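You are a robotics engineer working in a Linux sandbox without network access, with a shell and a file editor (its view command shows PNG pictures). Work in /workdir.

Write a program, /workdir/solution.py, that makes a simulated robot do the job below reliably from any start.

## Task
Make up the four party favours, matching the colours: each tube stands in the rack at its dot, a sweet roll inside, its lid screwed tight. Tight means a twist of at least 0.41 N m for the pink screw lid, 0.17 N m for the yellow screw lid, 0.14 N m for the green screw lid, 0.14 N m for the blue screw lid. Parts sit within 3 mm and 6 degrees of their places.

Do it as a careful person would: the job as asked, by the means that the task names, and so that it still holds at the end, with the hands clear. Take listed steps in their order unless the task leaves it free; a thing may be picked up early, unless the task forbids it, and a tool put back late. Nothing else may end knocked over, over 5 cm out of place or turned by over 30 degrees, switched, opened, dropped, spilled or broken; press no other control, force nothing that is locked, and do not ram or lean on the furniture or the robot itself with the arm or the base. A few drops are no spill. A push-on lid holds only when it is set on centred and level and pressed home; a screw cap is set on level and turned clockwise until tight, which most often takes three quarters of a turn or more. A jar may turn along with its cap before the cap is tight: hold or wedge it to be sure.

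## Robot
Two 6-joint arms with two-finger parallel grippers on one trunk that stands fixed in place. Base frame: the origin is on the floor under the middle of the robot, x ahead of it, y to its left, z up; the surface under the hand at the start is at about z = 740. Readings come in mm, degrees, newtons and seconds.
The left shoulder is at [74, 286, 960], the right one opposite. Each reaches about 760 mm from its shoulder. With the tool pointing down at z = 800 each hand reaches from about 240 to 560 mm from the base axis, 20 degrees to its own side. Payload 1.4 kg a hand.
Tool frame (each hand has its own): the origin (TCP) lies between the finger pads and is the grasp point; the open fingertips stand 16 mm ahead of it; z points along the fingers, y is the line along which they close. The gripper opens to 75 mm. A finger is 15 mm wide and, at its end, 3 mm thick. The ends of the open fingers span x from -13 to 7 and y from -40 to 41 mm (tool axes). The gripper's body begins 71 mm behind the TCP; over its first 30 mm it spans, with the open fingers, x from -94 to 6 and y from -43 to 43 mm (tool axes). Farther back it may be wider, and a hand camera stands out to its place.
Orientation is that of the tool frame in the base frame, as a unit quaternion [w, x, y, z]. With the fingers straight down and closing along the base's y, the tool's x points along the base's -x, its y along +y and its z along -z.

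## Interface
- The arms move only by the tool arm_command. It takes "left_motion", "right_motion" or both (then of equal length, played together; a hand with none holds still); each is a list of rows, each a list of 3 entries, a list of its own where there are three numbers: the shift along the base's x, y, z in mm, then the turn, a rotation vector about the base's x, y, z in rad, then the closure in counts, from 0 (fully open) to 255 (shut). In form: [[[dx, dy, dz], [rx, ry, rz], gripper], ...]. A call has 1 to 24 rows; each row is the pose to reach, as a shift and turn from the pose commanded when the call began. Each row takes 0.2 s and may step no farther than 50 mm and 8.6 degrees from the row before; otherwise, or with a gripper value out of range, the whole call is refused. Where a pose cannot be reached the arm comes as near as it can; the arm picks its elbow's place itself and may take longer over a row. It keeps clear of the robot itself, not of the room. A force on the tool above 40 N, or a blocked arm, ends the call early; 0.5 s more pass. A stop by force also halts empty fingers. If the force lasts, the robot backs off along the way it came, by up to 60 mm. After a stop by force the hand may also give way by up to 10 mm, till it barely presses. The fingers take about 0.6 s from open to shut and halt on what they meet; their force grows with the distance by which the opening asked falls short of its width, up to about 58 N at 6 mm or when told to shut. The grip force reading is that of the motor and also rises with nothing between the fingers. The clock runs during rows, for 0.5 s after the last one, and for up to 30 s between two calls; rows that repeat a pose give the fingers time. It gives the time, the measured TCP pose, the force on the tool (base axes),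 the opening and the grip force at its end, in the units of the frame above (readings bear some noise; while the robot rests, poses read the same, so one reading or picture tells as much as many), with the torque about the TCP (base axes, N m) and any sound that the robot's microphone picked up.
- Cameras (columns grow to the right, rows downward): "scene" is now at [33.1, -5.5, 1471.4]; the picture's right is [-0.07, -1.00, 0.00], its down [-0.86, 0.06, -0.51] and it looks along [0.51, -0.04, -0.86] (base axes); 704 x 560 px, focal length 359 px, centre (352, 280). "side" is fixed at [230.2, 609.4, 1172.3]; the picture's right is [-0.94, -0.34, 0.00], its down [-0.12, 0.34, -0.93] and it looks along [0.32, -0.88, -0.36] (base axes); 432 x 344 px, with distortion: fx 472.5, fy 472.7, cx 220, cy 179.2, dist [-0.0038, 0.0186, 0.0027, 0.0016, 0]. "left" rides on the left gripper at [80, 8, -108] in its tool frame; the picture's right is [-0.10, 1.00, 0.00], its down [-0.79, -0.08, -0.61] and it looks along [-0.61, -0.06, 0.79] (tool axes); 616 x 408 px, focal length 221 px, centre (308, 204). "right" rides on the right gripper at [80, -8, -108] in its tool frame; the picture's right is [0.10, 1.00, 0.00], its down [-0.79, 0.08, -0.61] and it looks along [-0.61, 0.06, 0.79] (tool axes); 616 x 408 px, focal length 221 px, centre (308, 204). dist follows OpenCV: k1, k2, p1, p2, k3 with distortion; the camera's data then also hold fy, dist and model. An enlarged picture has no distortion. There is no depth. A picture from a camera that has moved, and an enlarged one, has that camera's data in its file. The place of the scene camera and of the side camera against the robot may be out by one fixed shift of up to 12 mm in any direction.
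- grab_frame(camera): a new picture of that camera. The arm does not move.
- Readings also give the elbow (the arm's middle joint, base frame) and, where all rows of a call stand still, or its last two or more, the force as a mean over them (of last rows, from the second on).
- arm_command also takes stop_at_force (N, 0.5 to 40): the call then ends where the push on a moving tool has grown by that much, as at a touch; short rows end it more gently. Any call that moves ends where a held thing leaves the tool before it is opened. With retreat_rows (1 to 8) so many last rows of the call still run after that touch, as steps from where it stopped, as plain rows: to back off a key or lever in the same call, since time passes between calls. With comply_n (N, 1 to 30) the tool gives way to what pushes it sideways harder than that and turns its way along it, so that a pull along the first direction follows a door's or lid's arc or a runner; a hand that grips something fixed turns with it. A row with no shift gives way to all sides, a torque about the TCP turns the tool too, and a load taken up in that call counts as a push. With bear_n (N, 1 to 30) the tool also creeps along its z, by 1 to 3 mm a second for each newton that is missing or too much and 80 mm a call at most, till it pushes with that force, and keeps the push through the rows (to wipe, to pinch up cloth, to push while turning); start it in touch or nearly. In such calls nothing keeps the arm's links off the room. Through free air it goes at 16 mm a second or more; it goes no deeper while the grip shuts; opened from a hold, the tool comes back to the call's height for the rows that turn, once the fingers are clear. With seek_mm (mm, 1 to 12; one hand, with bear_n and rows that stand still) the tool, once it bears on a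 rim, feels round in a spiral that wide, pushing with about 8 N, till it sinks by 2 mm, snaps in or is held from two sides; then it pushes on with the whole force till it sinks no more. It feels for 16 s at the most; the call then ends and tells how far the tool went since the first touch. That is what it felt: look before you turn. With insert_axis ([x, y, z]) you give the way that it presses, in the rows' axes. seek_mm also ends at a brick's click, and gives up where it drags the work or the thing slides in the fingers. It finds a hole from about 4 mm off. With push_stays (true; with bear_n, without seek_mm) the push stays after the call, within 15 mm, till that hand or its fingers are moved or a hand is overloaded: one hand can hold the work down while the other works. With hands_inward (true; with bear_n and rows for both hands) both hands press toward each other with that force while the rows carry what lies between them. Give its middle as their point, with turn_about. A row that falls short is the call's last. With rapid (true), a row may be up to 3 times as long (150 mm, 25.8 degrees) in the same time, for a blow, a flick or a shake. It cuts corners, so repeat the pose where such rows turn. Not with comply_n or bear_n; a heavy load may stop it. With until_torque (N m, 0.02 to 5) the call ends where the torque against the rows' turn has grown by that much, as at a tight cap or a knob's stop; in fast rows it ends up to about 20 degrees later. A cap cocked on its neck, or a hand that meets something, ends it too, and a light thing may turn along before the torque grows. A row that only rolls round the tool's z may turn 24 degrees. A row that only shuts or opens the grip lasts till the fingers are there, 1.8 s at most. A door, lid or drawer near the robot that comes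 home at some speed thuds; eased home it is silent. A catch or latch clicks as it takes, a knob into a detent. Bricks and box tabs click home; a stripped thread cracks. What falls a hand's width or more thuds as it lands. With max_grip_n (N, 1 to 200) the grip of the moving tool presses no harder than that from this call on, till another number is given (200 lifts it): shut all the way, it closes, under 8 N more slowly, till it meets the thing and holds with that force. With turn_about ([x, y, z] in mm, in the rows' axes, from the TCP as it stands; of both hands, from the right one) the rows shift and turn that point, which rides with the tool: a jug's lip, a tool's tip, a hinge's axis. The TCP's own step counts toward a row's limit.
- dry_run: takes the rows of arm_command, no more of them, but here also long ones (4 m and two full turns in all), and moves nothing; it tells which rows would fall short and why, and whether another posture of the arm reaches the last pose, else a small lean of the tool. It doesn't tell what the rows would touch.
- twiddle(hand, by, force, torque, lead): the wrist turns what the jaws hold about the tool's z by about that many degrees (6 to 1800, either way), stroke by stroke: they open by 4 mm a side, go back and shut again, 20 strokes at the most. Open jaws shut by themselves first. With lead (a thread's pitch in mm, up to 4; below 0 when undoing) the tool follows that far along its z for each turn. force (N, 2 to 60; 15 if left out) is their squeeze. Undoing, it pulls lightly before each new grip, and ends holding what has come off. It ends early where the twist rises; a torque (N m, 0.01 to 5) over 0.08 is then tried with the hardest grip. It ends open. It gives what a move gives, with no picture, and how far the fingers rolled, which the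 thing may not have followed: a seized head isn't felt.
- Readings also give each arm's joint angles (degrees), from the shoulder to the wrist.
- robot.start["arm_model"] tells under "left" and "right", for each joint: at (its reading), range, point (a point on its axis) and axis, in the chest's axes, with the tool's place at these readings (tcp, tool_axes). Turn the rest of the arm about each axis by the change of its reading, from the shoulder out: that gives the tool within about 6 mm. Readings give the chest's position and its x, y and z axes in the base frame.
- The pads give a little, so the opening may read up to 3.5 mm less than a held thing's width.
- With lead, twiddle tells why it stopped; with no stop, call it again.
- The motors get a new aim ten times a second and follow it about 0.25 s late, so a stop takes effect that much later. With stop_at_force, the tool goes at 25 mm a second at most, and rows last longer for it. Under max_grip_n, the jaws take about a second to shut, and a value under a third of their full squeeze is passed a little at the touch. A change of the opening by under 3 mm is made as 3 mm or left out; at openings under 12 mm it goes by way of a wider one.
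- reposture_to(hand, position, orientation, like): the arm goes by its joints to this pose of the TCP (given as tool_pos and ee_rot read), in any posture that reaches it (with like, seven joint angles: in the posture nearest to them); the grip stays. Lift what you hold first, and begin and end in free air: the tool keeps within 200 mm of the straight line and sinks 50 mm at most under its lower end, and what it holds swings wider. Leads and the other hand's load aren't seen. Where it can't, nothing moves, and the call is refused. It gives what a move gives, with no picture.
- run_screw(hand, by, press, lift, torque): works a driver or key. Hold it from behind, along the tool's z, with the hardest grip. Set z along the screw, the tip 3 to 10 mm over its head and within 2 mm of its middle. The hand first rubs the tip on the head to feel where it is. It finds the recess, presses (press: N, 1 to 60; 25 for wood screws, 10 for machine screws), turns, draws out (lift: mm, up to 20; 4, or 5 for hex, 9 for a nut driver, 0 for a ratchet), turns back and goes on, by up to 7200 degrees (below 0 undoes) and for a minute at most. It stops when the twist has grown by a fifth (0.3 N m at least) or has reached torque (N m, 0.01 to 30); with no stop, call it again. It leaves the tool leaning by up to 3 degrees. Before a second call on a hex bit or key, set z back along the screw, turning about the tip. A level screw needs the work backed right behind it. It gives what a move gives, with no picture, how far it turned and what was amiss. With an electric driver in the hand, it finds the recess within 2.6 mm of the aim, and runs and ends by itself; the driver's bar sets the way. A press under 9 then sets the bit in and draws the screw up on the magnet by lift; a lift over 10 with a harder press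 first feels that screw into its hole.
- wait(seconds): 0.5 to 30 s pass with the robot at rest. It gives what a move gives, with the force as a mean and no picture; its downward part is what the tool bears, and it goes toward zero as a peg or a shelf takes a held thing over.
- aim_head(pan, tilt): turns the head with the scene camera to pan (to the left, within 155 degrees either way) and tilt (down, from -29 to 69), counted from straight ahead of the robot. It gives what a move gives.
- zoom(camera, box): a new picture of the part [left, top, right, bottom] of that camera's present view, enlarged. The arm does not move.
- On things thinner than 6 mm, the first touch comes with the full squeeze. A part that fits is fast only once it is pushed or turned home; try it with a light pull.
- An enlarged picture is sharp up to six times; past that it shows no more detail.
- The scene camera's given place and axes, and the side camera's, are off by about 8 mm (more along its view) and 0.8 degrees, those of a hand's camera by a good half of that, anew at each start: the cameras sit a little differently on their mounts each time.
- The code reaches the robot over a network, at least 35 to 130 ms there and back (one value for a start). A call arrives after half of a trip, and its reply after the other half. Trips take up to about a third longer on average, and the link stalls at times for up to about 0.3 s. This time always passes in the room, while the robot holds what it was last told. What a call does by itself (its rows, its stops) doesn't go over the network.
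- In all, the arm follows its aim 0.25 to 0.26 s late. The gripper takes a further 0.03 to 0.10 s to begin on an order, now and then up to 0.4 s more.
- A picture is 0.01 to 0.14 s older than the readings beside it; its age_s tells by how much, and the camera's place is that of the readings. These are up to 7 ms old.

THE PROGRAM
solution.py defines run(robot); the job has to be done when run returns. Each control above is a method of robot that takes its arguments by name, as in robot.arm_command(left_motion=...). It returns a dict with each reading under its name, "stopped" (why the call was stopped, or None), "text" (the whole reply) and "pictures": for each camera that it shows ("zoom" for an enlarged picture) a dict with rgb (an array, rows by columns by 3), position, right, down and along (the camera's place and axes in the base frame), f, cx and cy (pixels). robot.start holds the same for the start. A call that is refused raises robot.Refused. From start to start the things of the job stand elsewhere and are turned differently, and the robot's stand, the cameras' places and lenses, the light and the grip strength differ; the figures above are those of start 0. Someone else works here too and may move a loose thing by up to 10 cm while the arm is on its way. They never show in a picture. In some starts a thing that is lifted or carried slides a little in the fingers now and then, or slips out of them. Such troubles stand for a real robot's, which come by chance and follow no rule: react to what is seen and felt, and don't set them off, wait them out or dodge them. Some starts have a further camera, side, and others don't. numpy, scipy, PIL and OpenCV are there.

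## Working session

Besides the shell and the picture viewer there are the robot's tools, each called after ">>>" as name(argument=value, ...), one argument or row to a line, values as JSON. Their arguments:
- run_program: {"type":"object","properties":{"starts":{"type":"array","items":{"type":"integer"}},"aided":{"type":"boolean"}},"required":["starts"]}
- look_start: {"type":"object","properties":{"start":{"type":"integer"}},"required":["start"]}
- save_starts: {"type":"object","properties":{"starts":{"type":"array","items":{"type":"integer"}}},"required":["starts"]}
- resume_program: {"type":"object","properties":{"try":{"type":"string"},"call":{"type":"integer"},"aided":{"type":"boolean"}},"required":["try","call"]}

Start 0 reads:
clock: 0.0
left_tool_pos: [267.9, 52.4, 968.5]
left_ee_rot: [-0.001, 0.001, 1.0, -0.003]
left_wrist_force: [0.0, -0.6, 0.5]
left_wrist_torque: [-0.02, 0.04, 0.01]
left_finger_gap: 75.1
left_grasp_force: 0.1
left_joint angles: [44.4, 17.7, 0.0, 86.7, 75.4, 89.7, 44.3]
left_elbow: [131.8, 229.9, 1211.0]
right_tool_pos: [230.8, -492.1, 1029.8]
right_ee_rot: [-0.001, 0.002, 1.0, -0.004]
right_wrist_force: [0.9, -0.3, 0.1]
right_wrist_torque: [-0.01, -0.01, -0.02]
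right_finger_gap: 75.1
right_grasp_force: 0.0
right_joint angles: [-41.6, 4.2, 0.0, 88.8, 86.7, 90.4, -41.4]
right_elbow: [89.0, -326.0, 1223.1]
chest position: [0.0, 0.1, 960.1]
chest axes: [[1.0, -0.0002, 0.0], [0.0002, 1.0, 0.0], [0.0, 0.0, 1.0]]
head pan, tilt: [-3.9, 59.0]
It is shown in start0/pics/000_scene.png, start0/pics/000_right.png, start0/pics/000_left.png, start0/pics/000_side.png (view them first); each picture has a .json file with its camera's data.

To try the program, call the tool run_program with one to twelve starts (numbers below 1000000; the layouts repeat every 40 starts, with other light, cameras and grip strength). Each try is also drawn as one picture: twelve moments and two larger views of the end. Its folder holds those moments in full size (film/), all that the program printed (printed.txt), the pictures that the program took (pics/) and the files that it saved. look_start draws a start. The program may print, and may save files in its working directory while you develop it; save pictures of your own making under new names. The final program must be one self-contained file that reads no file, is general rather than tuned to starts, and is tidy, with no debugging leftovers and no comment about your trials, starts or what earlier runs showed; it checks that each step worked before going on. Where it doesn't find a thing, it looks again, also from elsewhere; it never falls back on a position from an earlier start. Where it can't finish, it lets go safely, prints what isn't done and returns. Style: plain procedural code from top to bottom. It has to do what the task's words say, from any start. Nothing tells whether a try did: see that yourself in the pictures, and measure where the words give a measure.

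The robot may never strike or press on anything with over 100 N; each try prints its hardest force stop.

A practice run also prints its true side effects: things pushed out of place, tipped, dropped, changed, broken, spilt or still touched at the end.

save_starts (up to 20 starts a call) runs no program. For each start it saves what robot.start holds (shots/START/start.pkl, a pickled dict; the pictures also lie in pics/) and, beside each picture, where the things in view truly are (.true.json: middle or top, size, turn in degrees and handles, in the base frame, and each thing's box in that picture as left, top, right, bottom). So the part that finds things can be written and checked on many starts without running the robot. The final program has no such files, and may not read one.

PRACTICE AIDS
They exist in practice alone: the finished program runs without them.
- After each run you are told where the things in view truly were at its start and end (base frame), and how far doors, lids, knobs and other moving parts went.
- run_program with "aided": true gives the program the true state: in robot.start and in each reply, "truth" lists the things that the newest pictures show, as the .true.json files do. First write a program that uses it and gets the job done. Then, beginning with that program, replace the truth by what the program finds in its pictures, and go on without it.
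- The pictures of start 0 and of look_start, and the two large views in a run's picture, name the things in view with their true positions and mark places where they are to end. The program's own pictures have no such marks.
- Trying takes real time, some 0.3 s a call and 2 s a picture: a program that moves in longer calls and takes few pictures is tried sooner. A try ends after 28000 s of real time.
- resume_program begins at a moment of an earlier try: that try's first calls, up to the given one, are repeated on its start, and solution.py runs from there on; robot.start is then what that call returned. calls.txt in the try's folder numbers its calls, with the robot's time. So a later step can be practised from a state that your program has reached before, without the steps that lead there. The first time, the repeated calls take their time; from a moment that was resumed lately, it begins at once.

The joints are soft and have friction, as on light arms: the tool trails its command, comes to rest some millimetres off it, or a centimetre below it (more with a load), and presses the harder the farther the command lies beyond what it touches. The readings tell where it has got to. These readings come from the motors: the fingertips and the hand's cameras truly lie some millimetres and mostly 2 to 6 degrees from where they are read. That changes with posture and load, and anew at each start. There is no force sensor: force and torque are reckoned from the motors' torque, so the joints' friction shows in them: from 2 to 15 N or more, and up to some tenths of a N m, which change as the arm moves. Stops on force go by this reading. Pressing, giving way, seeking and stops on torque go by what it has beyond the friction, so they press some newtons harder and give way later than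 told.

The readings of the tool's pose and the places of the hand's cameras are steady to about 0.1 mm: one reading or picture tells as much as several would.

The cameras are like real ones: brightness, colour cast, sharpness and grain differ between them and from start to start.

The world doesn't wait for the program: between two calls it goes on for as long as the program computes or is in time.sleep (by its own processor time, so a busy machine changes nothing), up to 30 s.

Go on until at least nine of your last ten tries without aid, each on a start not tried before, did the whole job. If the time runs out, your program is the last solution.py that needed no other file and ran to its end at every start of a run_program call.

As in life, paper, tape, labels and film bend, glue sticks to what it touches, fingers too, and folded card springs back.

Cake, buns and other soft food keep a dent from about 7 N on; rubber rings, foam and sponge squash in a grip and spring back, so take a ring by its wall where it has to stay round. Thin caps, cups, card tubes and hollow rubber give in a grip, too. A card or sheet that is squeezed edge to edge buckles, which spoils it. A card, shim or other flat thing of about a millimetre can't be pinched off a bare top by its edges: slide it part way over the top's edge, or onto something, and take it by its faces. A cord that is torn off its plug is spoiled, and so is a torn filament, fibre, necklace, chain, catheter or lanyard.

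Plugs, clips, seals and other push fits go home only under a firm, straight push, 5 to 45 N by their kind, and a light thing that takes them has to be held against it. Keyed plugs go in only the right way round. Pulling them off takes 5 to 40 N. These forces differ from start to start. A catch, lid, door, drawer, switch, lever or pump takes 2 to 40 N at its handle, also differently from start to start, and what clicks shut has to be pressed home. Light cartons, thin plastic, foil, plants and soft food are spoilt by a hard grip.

```bash
cd /workdir; ls -laR . | head -50; for f in start0/pics/*.json; do echo $f; cat $f; echo; done; nproc; free -g; python3 -c "import cv2, scipy, numpy; print(cv2.__version__, scipy.__version__, numpy.__version__)"
```

```text
.:
total 16
drwxr-xr-x  4 agent agent 4096 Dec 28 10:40 .
drwxr-xr-x 22 root  root  4096 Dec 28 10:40 ..
drwxr-xr-x  2 agent agent 4096 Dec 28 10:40 pics
drwxr-xr-x  3 agent agent 4096 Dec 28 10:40 start0

./pics:
total 8
drwxr-xr-x 2 agent agent 4096 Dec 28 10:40 .
drwxr-xr-x 4 agent agent 4096 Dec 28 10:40 ..

./start0:
total 12
drwxr-xr-x 3 agent agent 4096 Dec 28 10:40 .
drwxr-xr-x 4 agent agent 4096 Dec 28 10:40 ..
drwxr-xr-x 2 agent agent 4096 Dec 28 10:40 pics

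./start0/pics:
total 1556
drwxr-xr-x 2 agent agent   4096 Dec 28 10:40 .
drwxr-xr-x 3 agent agent   4096 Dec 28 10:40 ..
-rw-r--r-- 1 agent agent    197 Jan  1  1970 000_left.json
-rw-r--r-- 1 agent agent 353053 Jan  1  1970 000_left.png
-rw-r--r-- 1 agent agent    196 Jan  1  1970 000_right.json
-rw-r--r-- 1 agent agent 372880 Jan  1  1970 000_right.png
-rw-r--r-- 1 agent agent    195 Jan  1  1970 000_scene.json
-rw-r--r-- 1 agent agent 575069 Jan  1  1970 000_scene.png
-rw-r--r-- 1 agent agent    274 Jan  1  1970 000_side.json
-rw-r--r-- 1 agent agent 255154 Jan  1  1970 000_side.png
start0/pics/000_left.json
{"position": [188.2, 61.2, 1077.2], "right": [0.0992, 0.9951, -0.0066], "down": [0.7874, -0.0745, 0.6119], "along": [0.6084, -0.0659, -0.7908], "f": 220.8, "cx": 308.0, "cy": 204.0, "age_s": 0.037}
start0/pics/000_right.json
{"position": [151.7, -498.1, 1137.5], "right": [-0.095, 0.9954, -0.0094], "down": [0.7878, 0.0809, 0.6106], "along": [0.6087, 0.0506, -0.7919], "f": 220.8, "cx": 308.0, "cy": 204.0, "age_s": 0.05}
start0/pics/000_scene.json
{"position": [33.1, -5.5, 1471.4], "right": [-0.0689, -0.9976, 0.0], "down": [-0.8556, 0.0591, -0.5143], "along": [0.5131, -0.0354, -0.8576], "f": 359.3, "cx": 352.0, "cy": 280.0, "age_s": 0.034}
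start0/pics/000_side.json
{"position": [230.2, 609.4, 1172.3], "right": [-0.9386, -0.345, 0.0], "down": [-0.1247, 0.3393, -0.9324], "along": [0.3217, -0.8751, -0.3615], "f": 472.5, "cx": 220.0, "cy": 179.2, "fy": 472.7, "dist": [-0.0038, 0.0186, 0.0027, 0.0016, 0], "model": "radial", "age_s": 0.034}
2
               total        used        free      shared  buff/cache   available
Mem:               3           0           3           0           0           3
Swap:              0           0           0
4.12.0 1.16.1 2.3.5
```

View /workdir/start0/pics/000_scene.png

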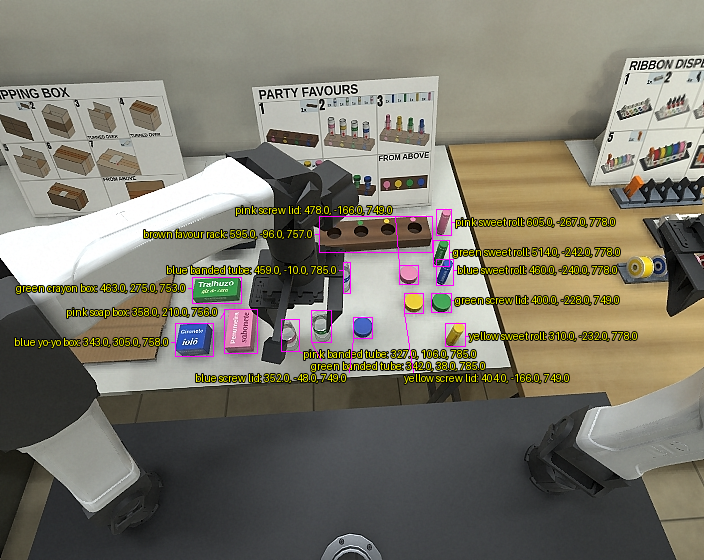

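View /workdir/start0/pics/000_right.png

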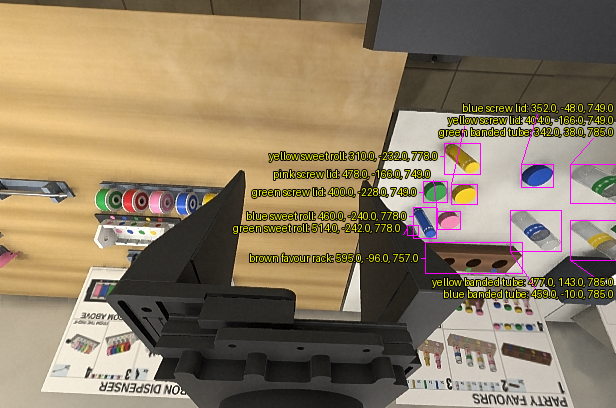

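View /workdir/start0/pics/000_left.png

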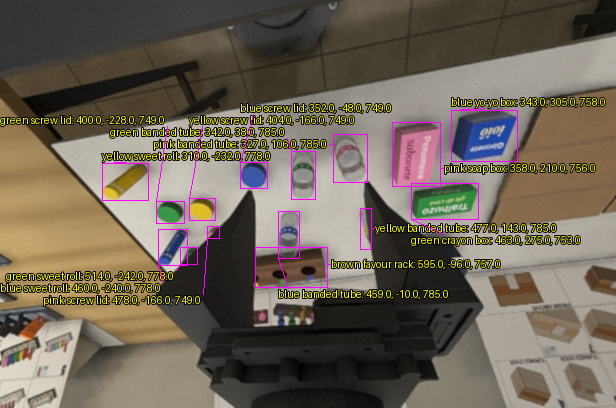

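View /workdir/start0/pics/000_side.png

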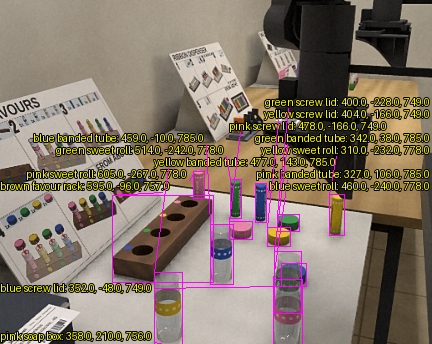

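>>> save_starts(
  starts=[0,1,2,3,4,5,6,7,8,9,10,11,12,13,14,15,16,17,18,19],
)

```text
shots/0: start.pkl, pics/000_scene.true.json, pics/000_right.true.json, pics/000_left.true.json, pics/000_side.true.json
shots/1: start.pkl, pics/000_scene.true.json, pics/000_right.true.json, pics/000_left.true.json, pics/000_side.true.json
shots/2: start.pkl, pics/000_scene.true.json, pics/000_right.true.json, pics/000_left.true.json, pics/000_side.true.json
shots/3: start.pkl, pics/000_scene.true.json, pics/000_right.true.json, pics/000_left.true.json, pics/000_side.true.json
shots/4: start.pkl, pics/000_scene.true.json, pics/000_right.true.json, pics/000_left.true.json, pics/000_side.true.json
shots/5: start.pkl, pics/000_scene.true.json, pics/000_right.true.json, pics/000_left.true.json, pics/000_side.true.json
shots/6: start.pkl, pics/000_scene.true.json, pics/000_right.true.json, pics/000_left.true.json, pics/000_side.true.json
shots/7: start.pkl, pics/000_scene.true.json, pics/000_right.true.json, pics/000_left.true.json, pics/000_side.true.json
shots/8: start.pkl, pics/000_scene.true.json, pics/000_right.true.json, pics/000_left.true.json, pics/000_side.true.json
shots/9: start.pkl, pics/000_scene.true.json, pics/000_right.true.json, pics/000_left.true.json, pics/000_side.true.json
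shots/10: start.pkl, pics/000_scene.true.json, pics/000_right.true.json, pics/000_left.true.json, pics/000_side.true.json
shots/11: start.pkl, pics/000_scene.true.json, pics/000_right.true.json, pics/000_left.true.json, pics/000_side.true.json
shots/12: start.pkl, pics/000_scene.true.json, pics/000_right.true.json, pics/000_left.true.json, pics/000_side.true.json
shots/13: start.pkl, pics/000_scene.true.json, pics/000_right.true.json, pics/000_left.true.json, pics/000_side.true.json
shots/14: start.pkl, pics/000_scene.true.json, pics/000_right.true.json, pics/000_left.true.json, pics/000_side.true.json
shots/15: start.pkl, pics/000_scene.true.json, pics/000_right.true.json, pics/000_left.true.json, pics/000_side.true.json
shots/16: start.pkl, pics/000_scene.true.json, pics/000_right.true.json, pics/000_left.true.json, pics/000_side.true.json
shots/17: start.pkl, pics/000_scene.true.json, pics/000_right.true.json, pics/000_left.true.json, pics/000_side.true.json
shots/18: start.pkl, pics/000_scene.true.json, pics/000_right.true.json, pics/000_left.true.json, pics/000_side.true.json
shots/19: start.pkl, pics/000_scene.true.json, pics/000_right.true.json, pics/000_left.true.json, pics/000_side.true.json
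```

>>> look_start(
  start=1,
)

```text
clock: 0.0
left_tool_pos: [297.6, 152.7, 988.1]
left_ee_rot: [0.002, 0.002, 1.0, 0.001]
left_wrist_force: [-0.9, 0.5, -0.1]
left_wrist_torque: [-0.01, 0.0, -0.02]
left_finger_gap: 74.9
left_grasp_force: 0.0
left_joint angles: [27.7, 9.9, 0.0, 91.9, 78.0, 90.2, 27.6]
left_elbow: [118.0, 270.1, 1220.0]
right_tool_pos: [319.6, -100.0, 967.5]
right_ee_rot: [0.003, -0.001, 1.0, 0.003]
right_wrist_force: [-0.1, -0.1, -0.3]
right_wrist_torque: [0.03, -0.03, 0.03]
right_finger_gap: 74.9
right_grasp_force: 0.2
right_joint angles: [33.3, 19.8, 0.0, 84.0, 75.7, 89.9, 33.3]
right_elbow: [151.0, -239.9, 1207.9]
chest position: [-0.0, 0.0, 959.9]
chest axes: [[1.0, -0.0002, 0.0], [0.0002, 1.0, 0.0], [0.0, 0.0, 1.0]]
head pan, tilt: [4.6, 57.9]
pictures: runs/002_start1/pics/000_scene.png, runs/002_start1/pics/000_right.png, runs/002_start1/pics/000_left.png, runs/002_start1/pics/000_side.png
```

>>> save_starts(
  starts=[20,21,22,23,24,25,26,27,28,29,30,31,32,33,34,35,36,37,38,39],
)

```text
shots/20: start.pkl, pics/000_scene.true.json, pics/000_right.true.json, pics/000_left.true.json, pics/000_side.true.json
shots/21: start.pkl, pics/000_scene.true.json, pics/000_right.true.json, pics/000_left.true.json, pics/000_side.true.json
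shots/22: start.pkl, pics/000_scene.true.json, pics/000_right.true.json, pics/000_left.true.json, pics/000_side.true.json
shots/23: start.pkl, pics/000_scene.true.json, pics/000_right.true.json, pics/000_left.true.json, pics/000_side.true.json
shots/24: start.pkl, pics/000_scene.true.json, pics/000_right.true.json, pics/000_left.true.json, pics/000_side.true.json
shots/25: start.pkl, pics/000_scene.true.json, pics/000_right.true.json, pics/000_left.true.json, pics/000_side.true.json
shots/26: start.pkl, pics/000_scene.true.json, pics/000_right.true.json, pics/000_left.true.json, pics/000_side.true.json
shots/27: start.pkl, pics/000_scene.true.json, pics/000_right.true.json, pics/000_left.true.json, pics/000_side.true.json
shots/28: start.pkl, pics/000_scene.true.json, pics/000_right.true.json, pics/000_left.true.json, pics/000_side.true.json
shots/29: start.pkl, pics/000_scene.true.json, pics/000_right.true.json, pics/000_left.true.json, pics/000_side.true.json
shots/30: start.pkl, pics/000_scene.true.json, pics/000_right.true.json, pics/000_left.true.json, pics/000_side.true.json
shots/31: start.pkl, pics/000_scene.true.json, pics/000_right.true.json, pics/000_left.true.json, pics/000_side.true.json
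shots/32: start.pkl, pics/000_scene.true.json, pics/000_right.true.json, pics/000_left.true.json, pics/000_side.true.json
shots/33: start.pkl, pics/000_scene.true.json, pics/000_right.true.json, pics/000_left.true.json, pics/000_side.true.json
shots/34: start.pkl, pics/000_scene.true.json, pics/000_right.true.json, pics/000_left.true.json, pics/000_side.true.json
shots/35: start.pkl, pics/000_scene.true.json, pics/000_right.true.json, pics/000_left.true.json, pics/000_side.true.json
shots/36: start.pkl, pics/000_scene.true.json, pics/000_right.true.json, pics/000_left.true.json, pics/000_side.true.json
shots/37: start.pkl, pics/000_scene.true.json, pics/000_right.true.json, pics/000_left.true.json, pics/000_side.true.json
shots/38: start.pkl, pics/000_scene.true.json, pics/000_right.true.json, pics/000_left.true.json, pics/000_side.true.json
shots/39: start.pkl, pics/000_scene.true.json, pics/000_right.true.json, pics/000_left.true.json, pics/000_side.true.json
```

```bash
cd /workdir; ls shots/0 shots/0/pics; cat shots/0/pics/000_scene.true.json; echo; python3 -c "
import pickle
s=pickle.load(open('shots/0/start.pkl','rb'))
for k,v in s.items():
    if k=='pictures':
        for c,p in v.items(): print(c,{a:(b if a!='rgb' else b.shape) for a,b in p.items()})
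    else: print(k,repr(v))
"
```

```text
shots/0:
pics
start.pkl

shots/0/pics:
000_left.json
000_left.png
000_left.true.json
000_right.json
000_right.png
000_right.true.json
000_scene.json
000_scene.png
000_scene.true.json
000_side.json
000_side.png
000_side.true.json
{"time_s": 0.0, "things": [{"name": "brown favour rack", "centre": [595.0, -96.0, 757.0], "size": [270.0, 72.0, 34.0], "yaw": 91.0, "tilt": 0, "foot_top_z": [740.0, 774.0], "box": [319, 216, 432, 252]}, {"name": "pink banded tube", "centre": [327.0, 106.0, 785.0], "size": [34.0, 34.0, 90.0], "yaw": 101.0, "tilt": 0, "foot_top_z": [740.0, 830.0], "box": [281, 319, 299, 351]}, {"name": "pink sweet roll", "centre": [605.0, -267.0, 778.0], "size": [21.0, 21.0, 76.0], "yaw": 60.0, "tilt": 0, "foot_top_z": [740.0, 816.0], "box": [436, 209, 451, 235]}, {"name": "yellow banded tube", "centre": [477.0, 143.0, 785.0], "size": [34.0, 34.0, 90.0], "yaw": 129.0, "tilt": 0, "foot_top_z": [740.0, 830.0]}, {"name": "yellow sweet roll", "centre": [310.0, -232.0, 778.0], "size": [21.0, 21.0, 76.0], "yaw": 10.0, "tilt": 0, "foot_top_z": [740.0, 816.0], "box": [445, 323, 465, 346]}, {"name": "green banded tube", "centre": [342.0, 38.0, 785.0], "size": [34.0, 34.0, 90.0], "yaw": 70.0, "tilt": 0, "foot_top_z": [740.0, 830.0], "box": [311, 310, 331, 342]}, {"name": "green sweet roll", "centre": [514.0, -242.0, 778.0], "size": [21.0, 21.0, 76.0], "yaw": 5.0, "tilt": 0, "foot_top_z": [740.0, 816.0], "box": [433, 240, 449, 266]}, {"name": "blue banded tube", "centre": [459.0, -10.0, 785.0], "size": [34.0, 34.0, 90.0], "yaw": 56.0, "tilt": 0, "foot_top_z": [740.0, 830.0], "box": [343, 262, 350, 293]}, {"name": "blue sweet roll", "centre": [460.0, -240.0, 778.0], "size": [21.0, 21.0, 76.0], "yaw": 9.0, "tilt": 0, "foot_top_z": [740.0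, 816.0], "box": [436, 259, 453, 285]}, {"name": "pink screw lid", "centre": [478.0, -166.0, 749.0], "size": [41.0, 41.0, 18.0], "yaw": -42.0, "tilt": 0, "foot_top_z": [740.0, 758.0], "box": [399, 265, 418, 284]}, {"name": "yellow screw lid", "centre": [404.0, -166.0, 749.0], "size": [41.0, 41.0, 18.0], "yaw": -87.0, "tilt": 0, "foot_top_z": [740.0, 758.0], "box": [404, 293, 423, 313]}, {"name": "green screw lid", "centre": [400.0, -228.0, 749.0], "size": [41.0, 41.0, 18.0], "yaw": 175.0, "tilt": 0, "foot_top_z": [740.0, 758.0], "box": [431, 293, 451, 312]}, {"name": "blue screw lid", "centre": [352.0, -48.0, 749.0], "size": [41.0, 41.0, 18.0], "yaw": -69.0, "tilt": 0, "foot_top_z": [740.0, 758.0], "box": [353, 317, 372, 338]}, {"name": "pink soap box", "centre": [358.0, 210.0, 756.0], "size": [52.0, 86.0, 32.0], "yaw": -90.0, "tilt": 0, "foot_top_z": [740.0, 772.0], "box": [224, 309, 257, 353]}, {"name": "blue yo-yo box", "centre": [343.0, 305.0, 758.0], "size": [56.0, 56.0, 36.0], "yaw": -90.0, "tilt": 0, "foot_top_z": [740.0, 776.0], "box": [175, 323, 213, 356]}, {"name": "green crayon box", "centre": [463.0, 275.0, 753.0], "size": [98.0, 48.0, 26.0], "yaw": -90.0, "tilt": 0, "foot_top_z": [740.0, 766.0], "box": [192, 277, 241, 303]}]}
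stopped None
text 'clock: 0.0\nleft_tool_pos: [267.9, 52.4, 968.5]\nleft_ee_rot: [-0.001, 0.001, 1.0, -0.003]\nleft_wrist_force: [0.0, -0.6, 0.5]\nleft_wrist_torque: [-0.02, 0.04, 0.01]\nleft_finger_gap: 75.1\nleft_grasp_force: 0.1\nleft_joint angles: [44.4, 17.7, 0.0, 86.7, 75.4, 89.7, 44.3]\nleft_elbow: [131.8, 229.9, 1211.0]\nright_tool_pos: [230.8, -492.1, 1029.8]\nright_ee_rot: [-0.001, 0.002, 1.0, -0.004]\nright_wrist_force: [0.9, -0.3, 0.1]\nright_wrist_torque: [-0.01, -0.01, -0.02]\nright_finger_gap: 75.1\nright_grasp_force: 0.0\nright_joint angles: [-41.6, 4.2, 0.0, 88.8, 86.7, 90.4, -41.4]\nright_elbow: [89.0, -326.0, 1223.1]\nchest position: [0.0, 0.1, 960.1]\nchest axes: [[1.0, -0.0002, 0.0], [0.0002, 1.0, 0.0], [0.0, 0.0, 1.0]]\nhead pan, tilt: [-3.9, 59.0]'
clock 0.0
left_tool_pos [267.9, 52.4, 968.5]
left_ee_rot [-0.001, 0.001, 1.0, -0.003]
left_wrist_force [0.0, -0.6, 0.5]
left_wrist_torque [-0.02, 0.04, 0.01]
left_finger_gap 75.1
left_grasp_force 0.1
left_joint angles [44.4, 17.7, 0.0, 86.7, 75.4, 89.7, 44.3]
left_elbow [131.8, 229.9, 1211.0]
right_tool_pos [230.8, -492.1, 1029.8]
right_ee_rot [-0.001, 0.002, 1.0, -0.004]
right_wrist_force [0.9, -0.3, 0.1]
right_wrist_torque [-0.01, -0.01, -0.02]
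right_finger_gap 75.1
right_grasp_force 0.0
right_joint angles [-41.6, 4.2, 0.0, 88.8, 86.7, 90.4, -41.4]
right_elbow [89.0, -326.0, 1223.1]
chest position [0.0, 0.1, 960.1]
chest axes [[1.0, -0.0002, 0.0], [0.0002, 1.0, 0.0], [0.0, 0.0, 1.0]]
head pan, tilt [-3.9, 59.0]
scene {'position': array([  33.1,   -5.5, 1471.4]), 'right': array([-0.0689, -0.9976,  0.    ]), 'down': array([-0.8556,  0.0591, -0.5143]), 'along': array([ 0.5131, -0.0354, -0.8576]), 'f': 359.3, 'cx': 352.0, 'cy': 280.0, 'age_s': 0.034, 'rgb': (560, 704, 3)}
right {'position': array([ 151.7, -498.1, 1137.5]), 'right': array([-0.095 ,  0.9954, -0.0094]), 'down': array([0.7878, 0.0809, 0.6106]), 'along': array([ 0.6087,  0.0506, -0.7919]), 'f': 220.8, 'cx': 308.0, 'cy': 204.0, 'age_s': 0.05, 'rgb': (408, 616, 3)}
left {'position': array([ 188.2,   61.2, 1077.2]), 'right': array([ 0.0992,  0.9951, -0.0066]), 'down': array([ 0.7874, -0.0745,  0.6119]), 'along': array([ 0.6084, -0.0659, -0.7908]), 'f': 220.8, 'cx': 308.0, 'cy': 204.0, 'age_s': 0.037, 'rgb': (408, 616, 3)}
side {'position': array([ 230.2,  609.4, 1172.3]), 'right': array([-0.9386, -0.345 ,  0.    ]), 'down': array([-0.1247,  0.3393, -0.9324]), 'along': array([ 0.3217, -0.8751, -0.3615]), 'f': 472.5, 'cx': 220.0, 'cy': 179.2, 'fy': 472.7, 'dist': array([-0.0038,  0.0186,  0.0027,  0.0016,  0.    ]), 'model': 'radial', 'age_s': 0.034, 'rgb': (344, 432, 3)}
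arm_model {'left': {'at': [44.38, 17.72, 0.0, 86.68, 75.41, 89.72, 44.26], 'range': [[-148.0, 173.0], [-88.0, 118.0], [0.0, 0.0], [2.0, 175.0], [-88.0, 88.0], [2.0, 178.0], [-118.0, 118.0]], 'point': [[60.0, 300.0, -40.9], [74.3, 286.0, 0.0], [74.3, 286.0, 0.0], [131.7, 229.8, 251.5], [312.0, 53.4, 248.7], [340.4, 25.6, 174.8], [312.1, 53.0, 139.4]], 'axis': [[0.0, 0.0, -1.0], [0.6994, 0.7147, 0.0], [0.0, 0.0, 0.0], [0.6994, 0.7147, 0.0], [0.6994, 0.7147, 0.0], [0.7147, -0.6994, 0.0033], [0.0011, 0.0058, 1.0]], 'slides': [False, False, False, False, False, False, False], 'tcp': [268.0, 52.4, 8.4], 'tool_axes': [[-1.0, 0.0021, 0.001], [0.0021, 1.0, -0.0058], [-0.0011, -0.0058, -1.0]]}, 'right': {'at': [-41.57, 4.2, 0.0, 88.84, 86.66, 90.42, -41.4], 'range': [[-148.0, 173.0], [-88.0, 118.0], [0.0, 0.0], [2.0, 175.0], [-88.0, 88.0], [2.0, 178.0], [-118.0, 118.0]], 'point': [[60.0, -300.0, -40.9], [75.0, -313.3, 0.0], [75.0, -313.3, 0.0], [89.5, -326.1, 263.3], [274.9, -490.6, 310.2], [304.7, -517.0, 236.4], [275.1, -491.1, 200.9]], 'axis': [[0.0, 0.0, 1.0], [0.6636, 0.7481, 0.0], [0.0, 0.0, 0.0], [0.6636, 0.7481, 0.0], [0.6636, 0.7481, 0.0], [-0.7481, 0.6636, -0.0052], [-0.001, -0.0089, -1.0]], 'slides': [False, False, False, False, False, False, False], 'tcp': [231.0, -492.2, 69.9], 'tool_axes': [[-1.0, 0.003, 0.001], [0.003, 1.0, -0.0089], [-0.001, -0.0089, -1.0]]}}
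```

View /workdir/runs/002_start1/pics/000_scene.png

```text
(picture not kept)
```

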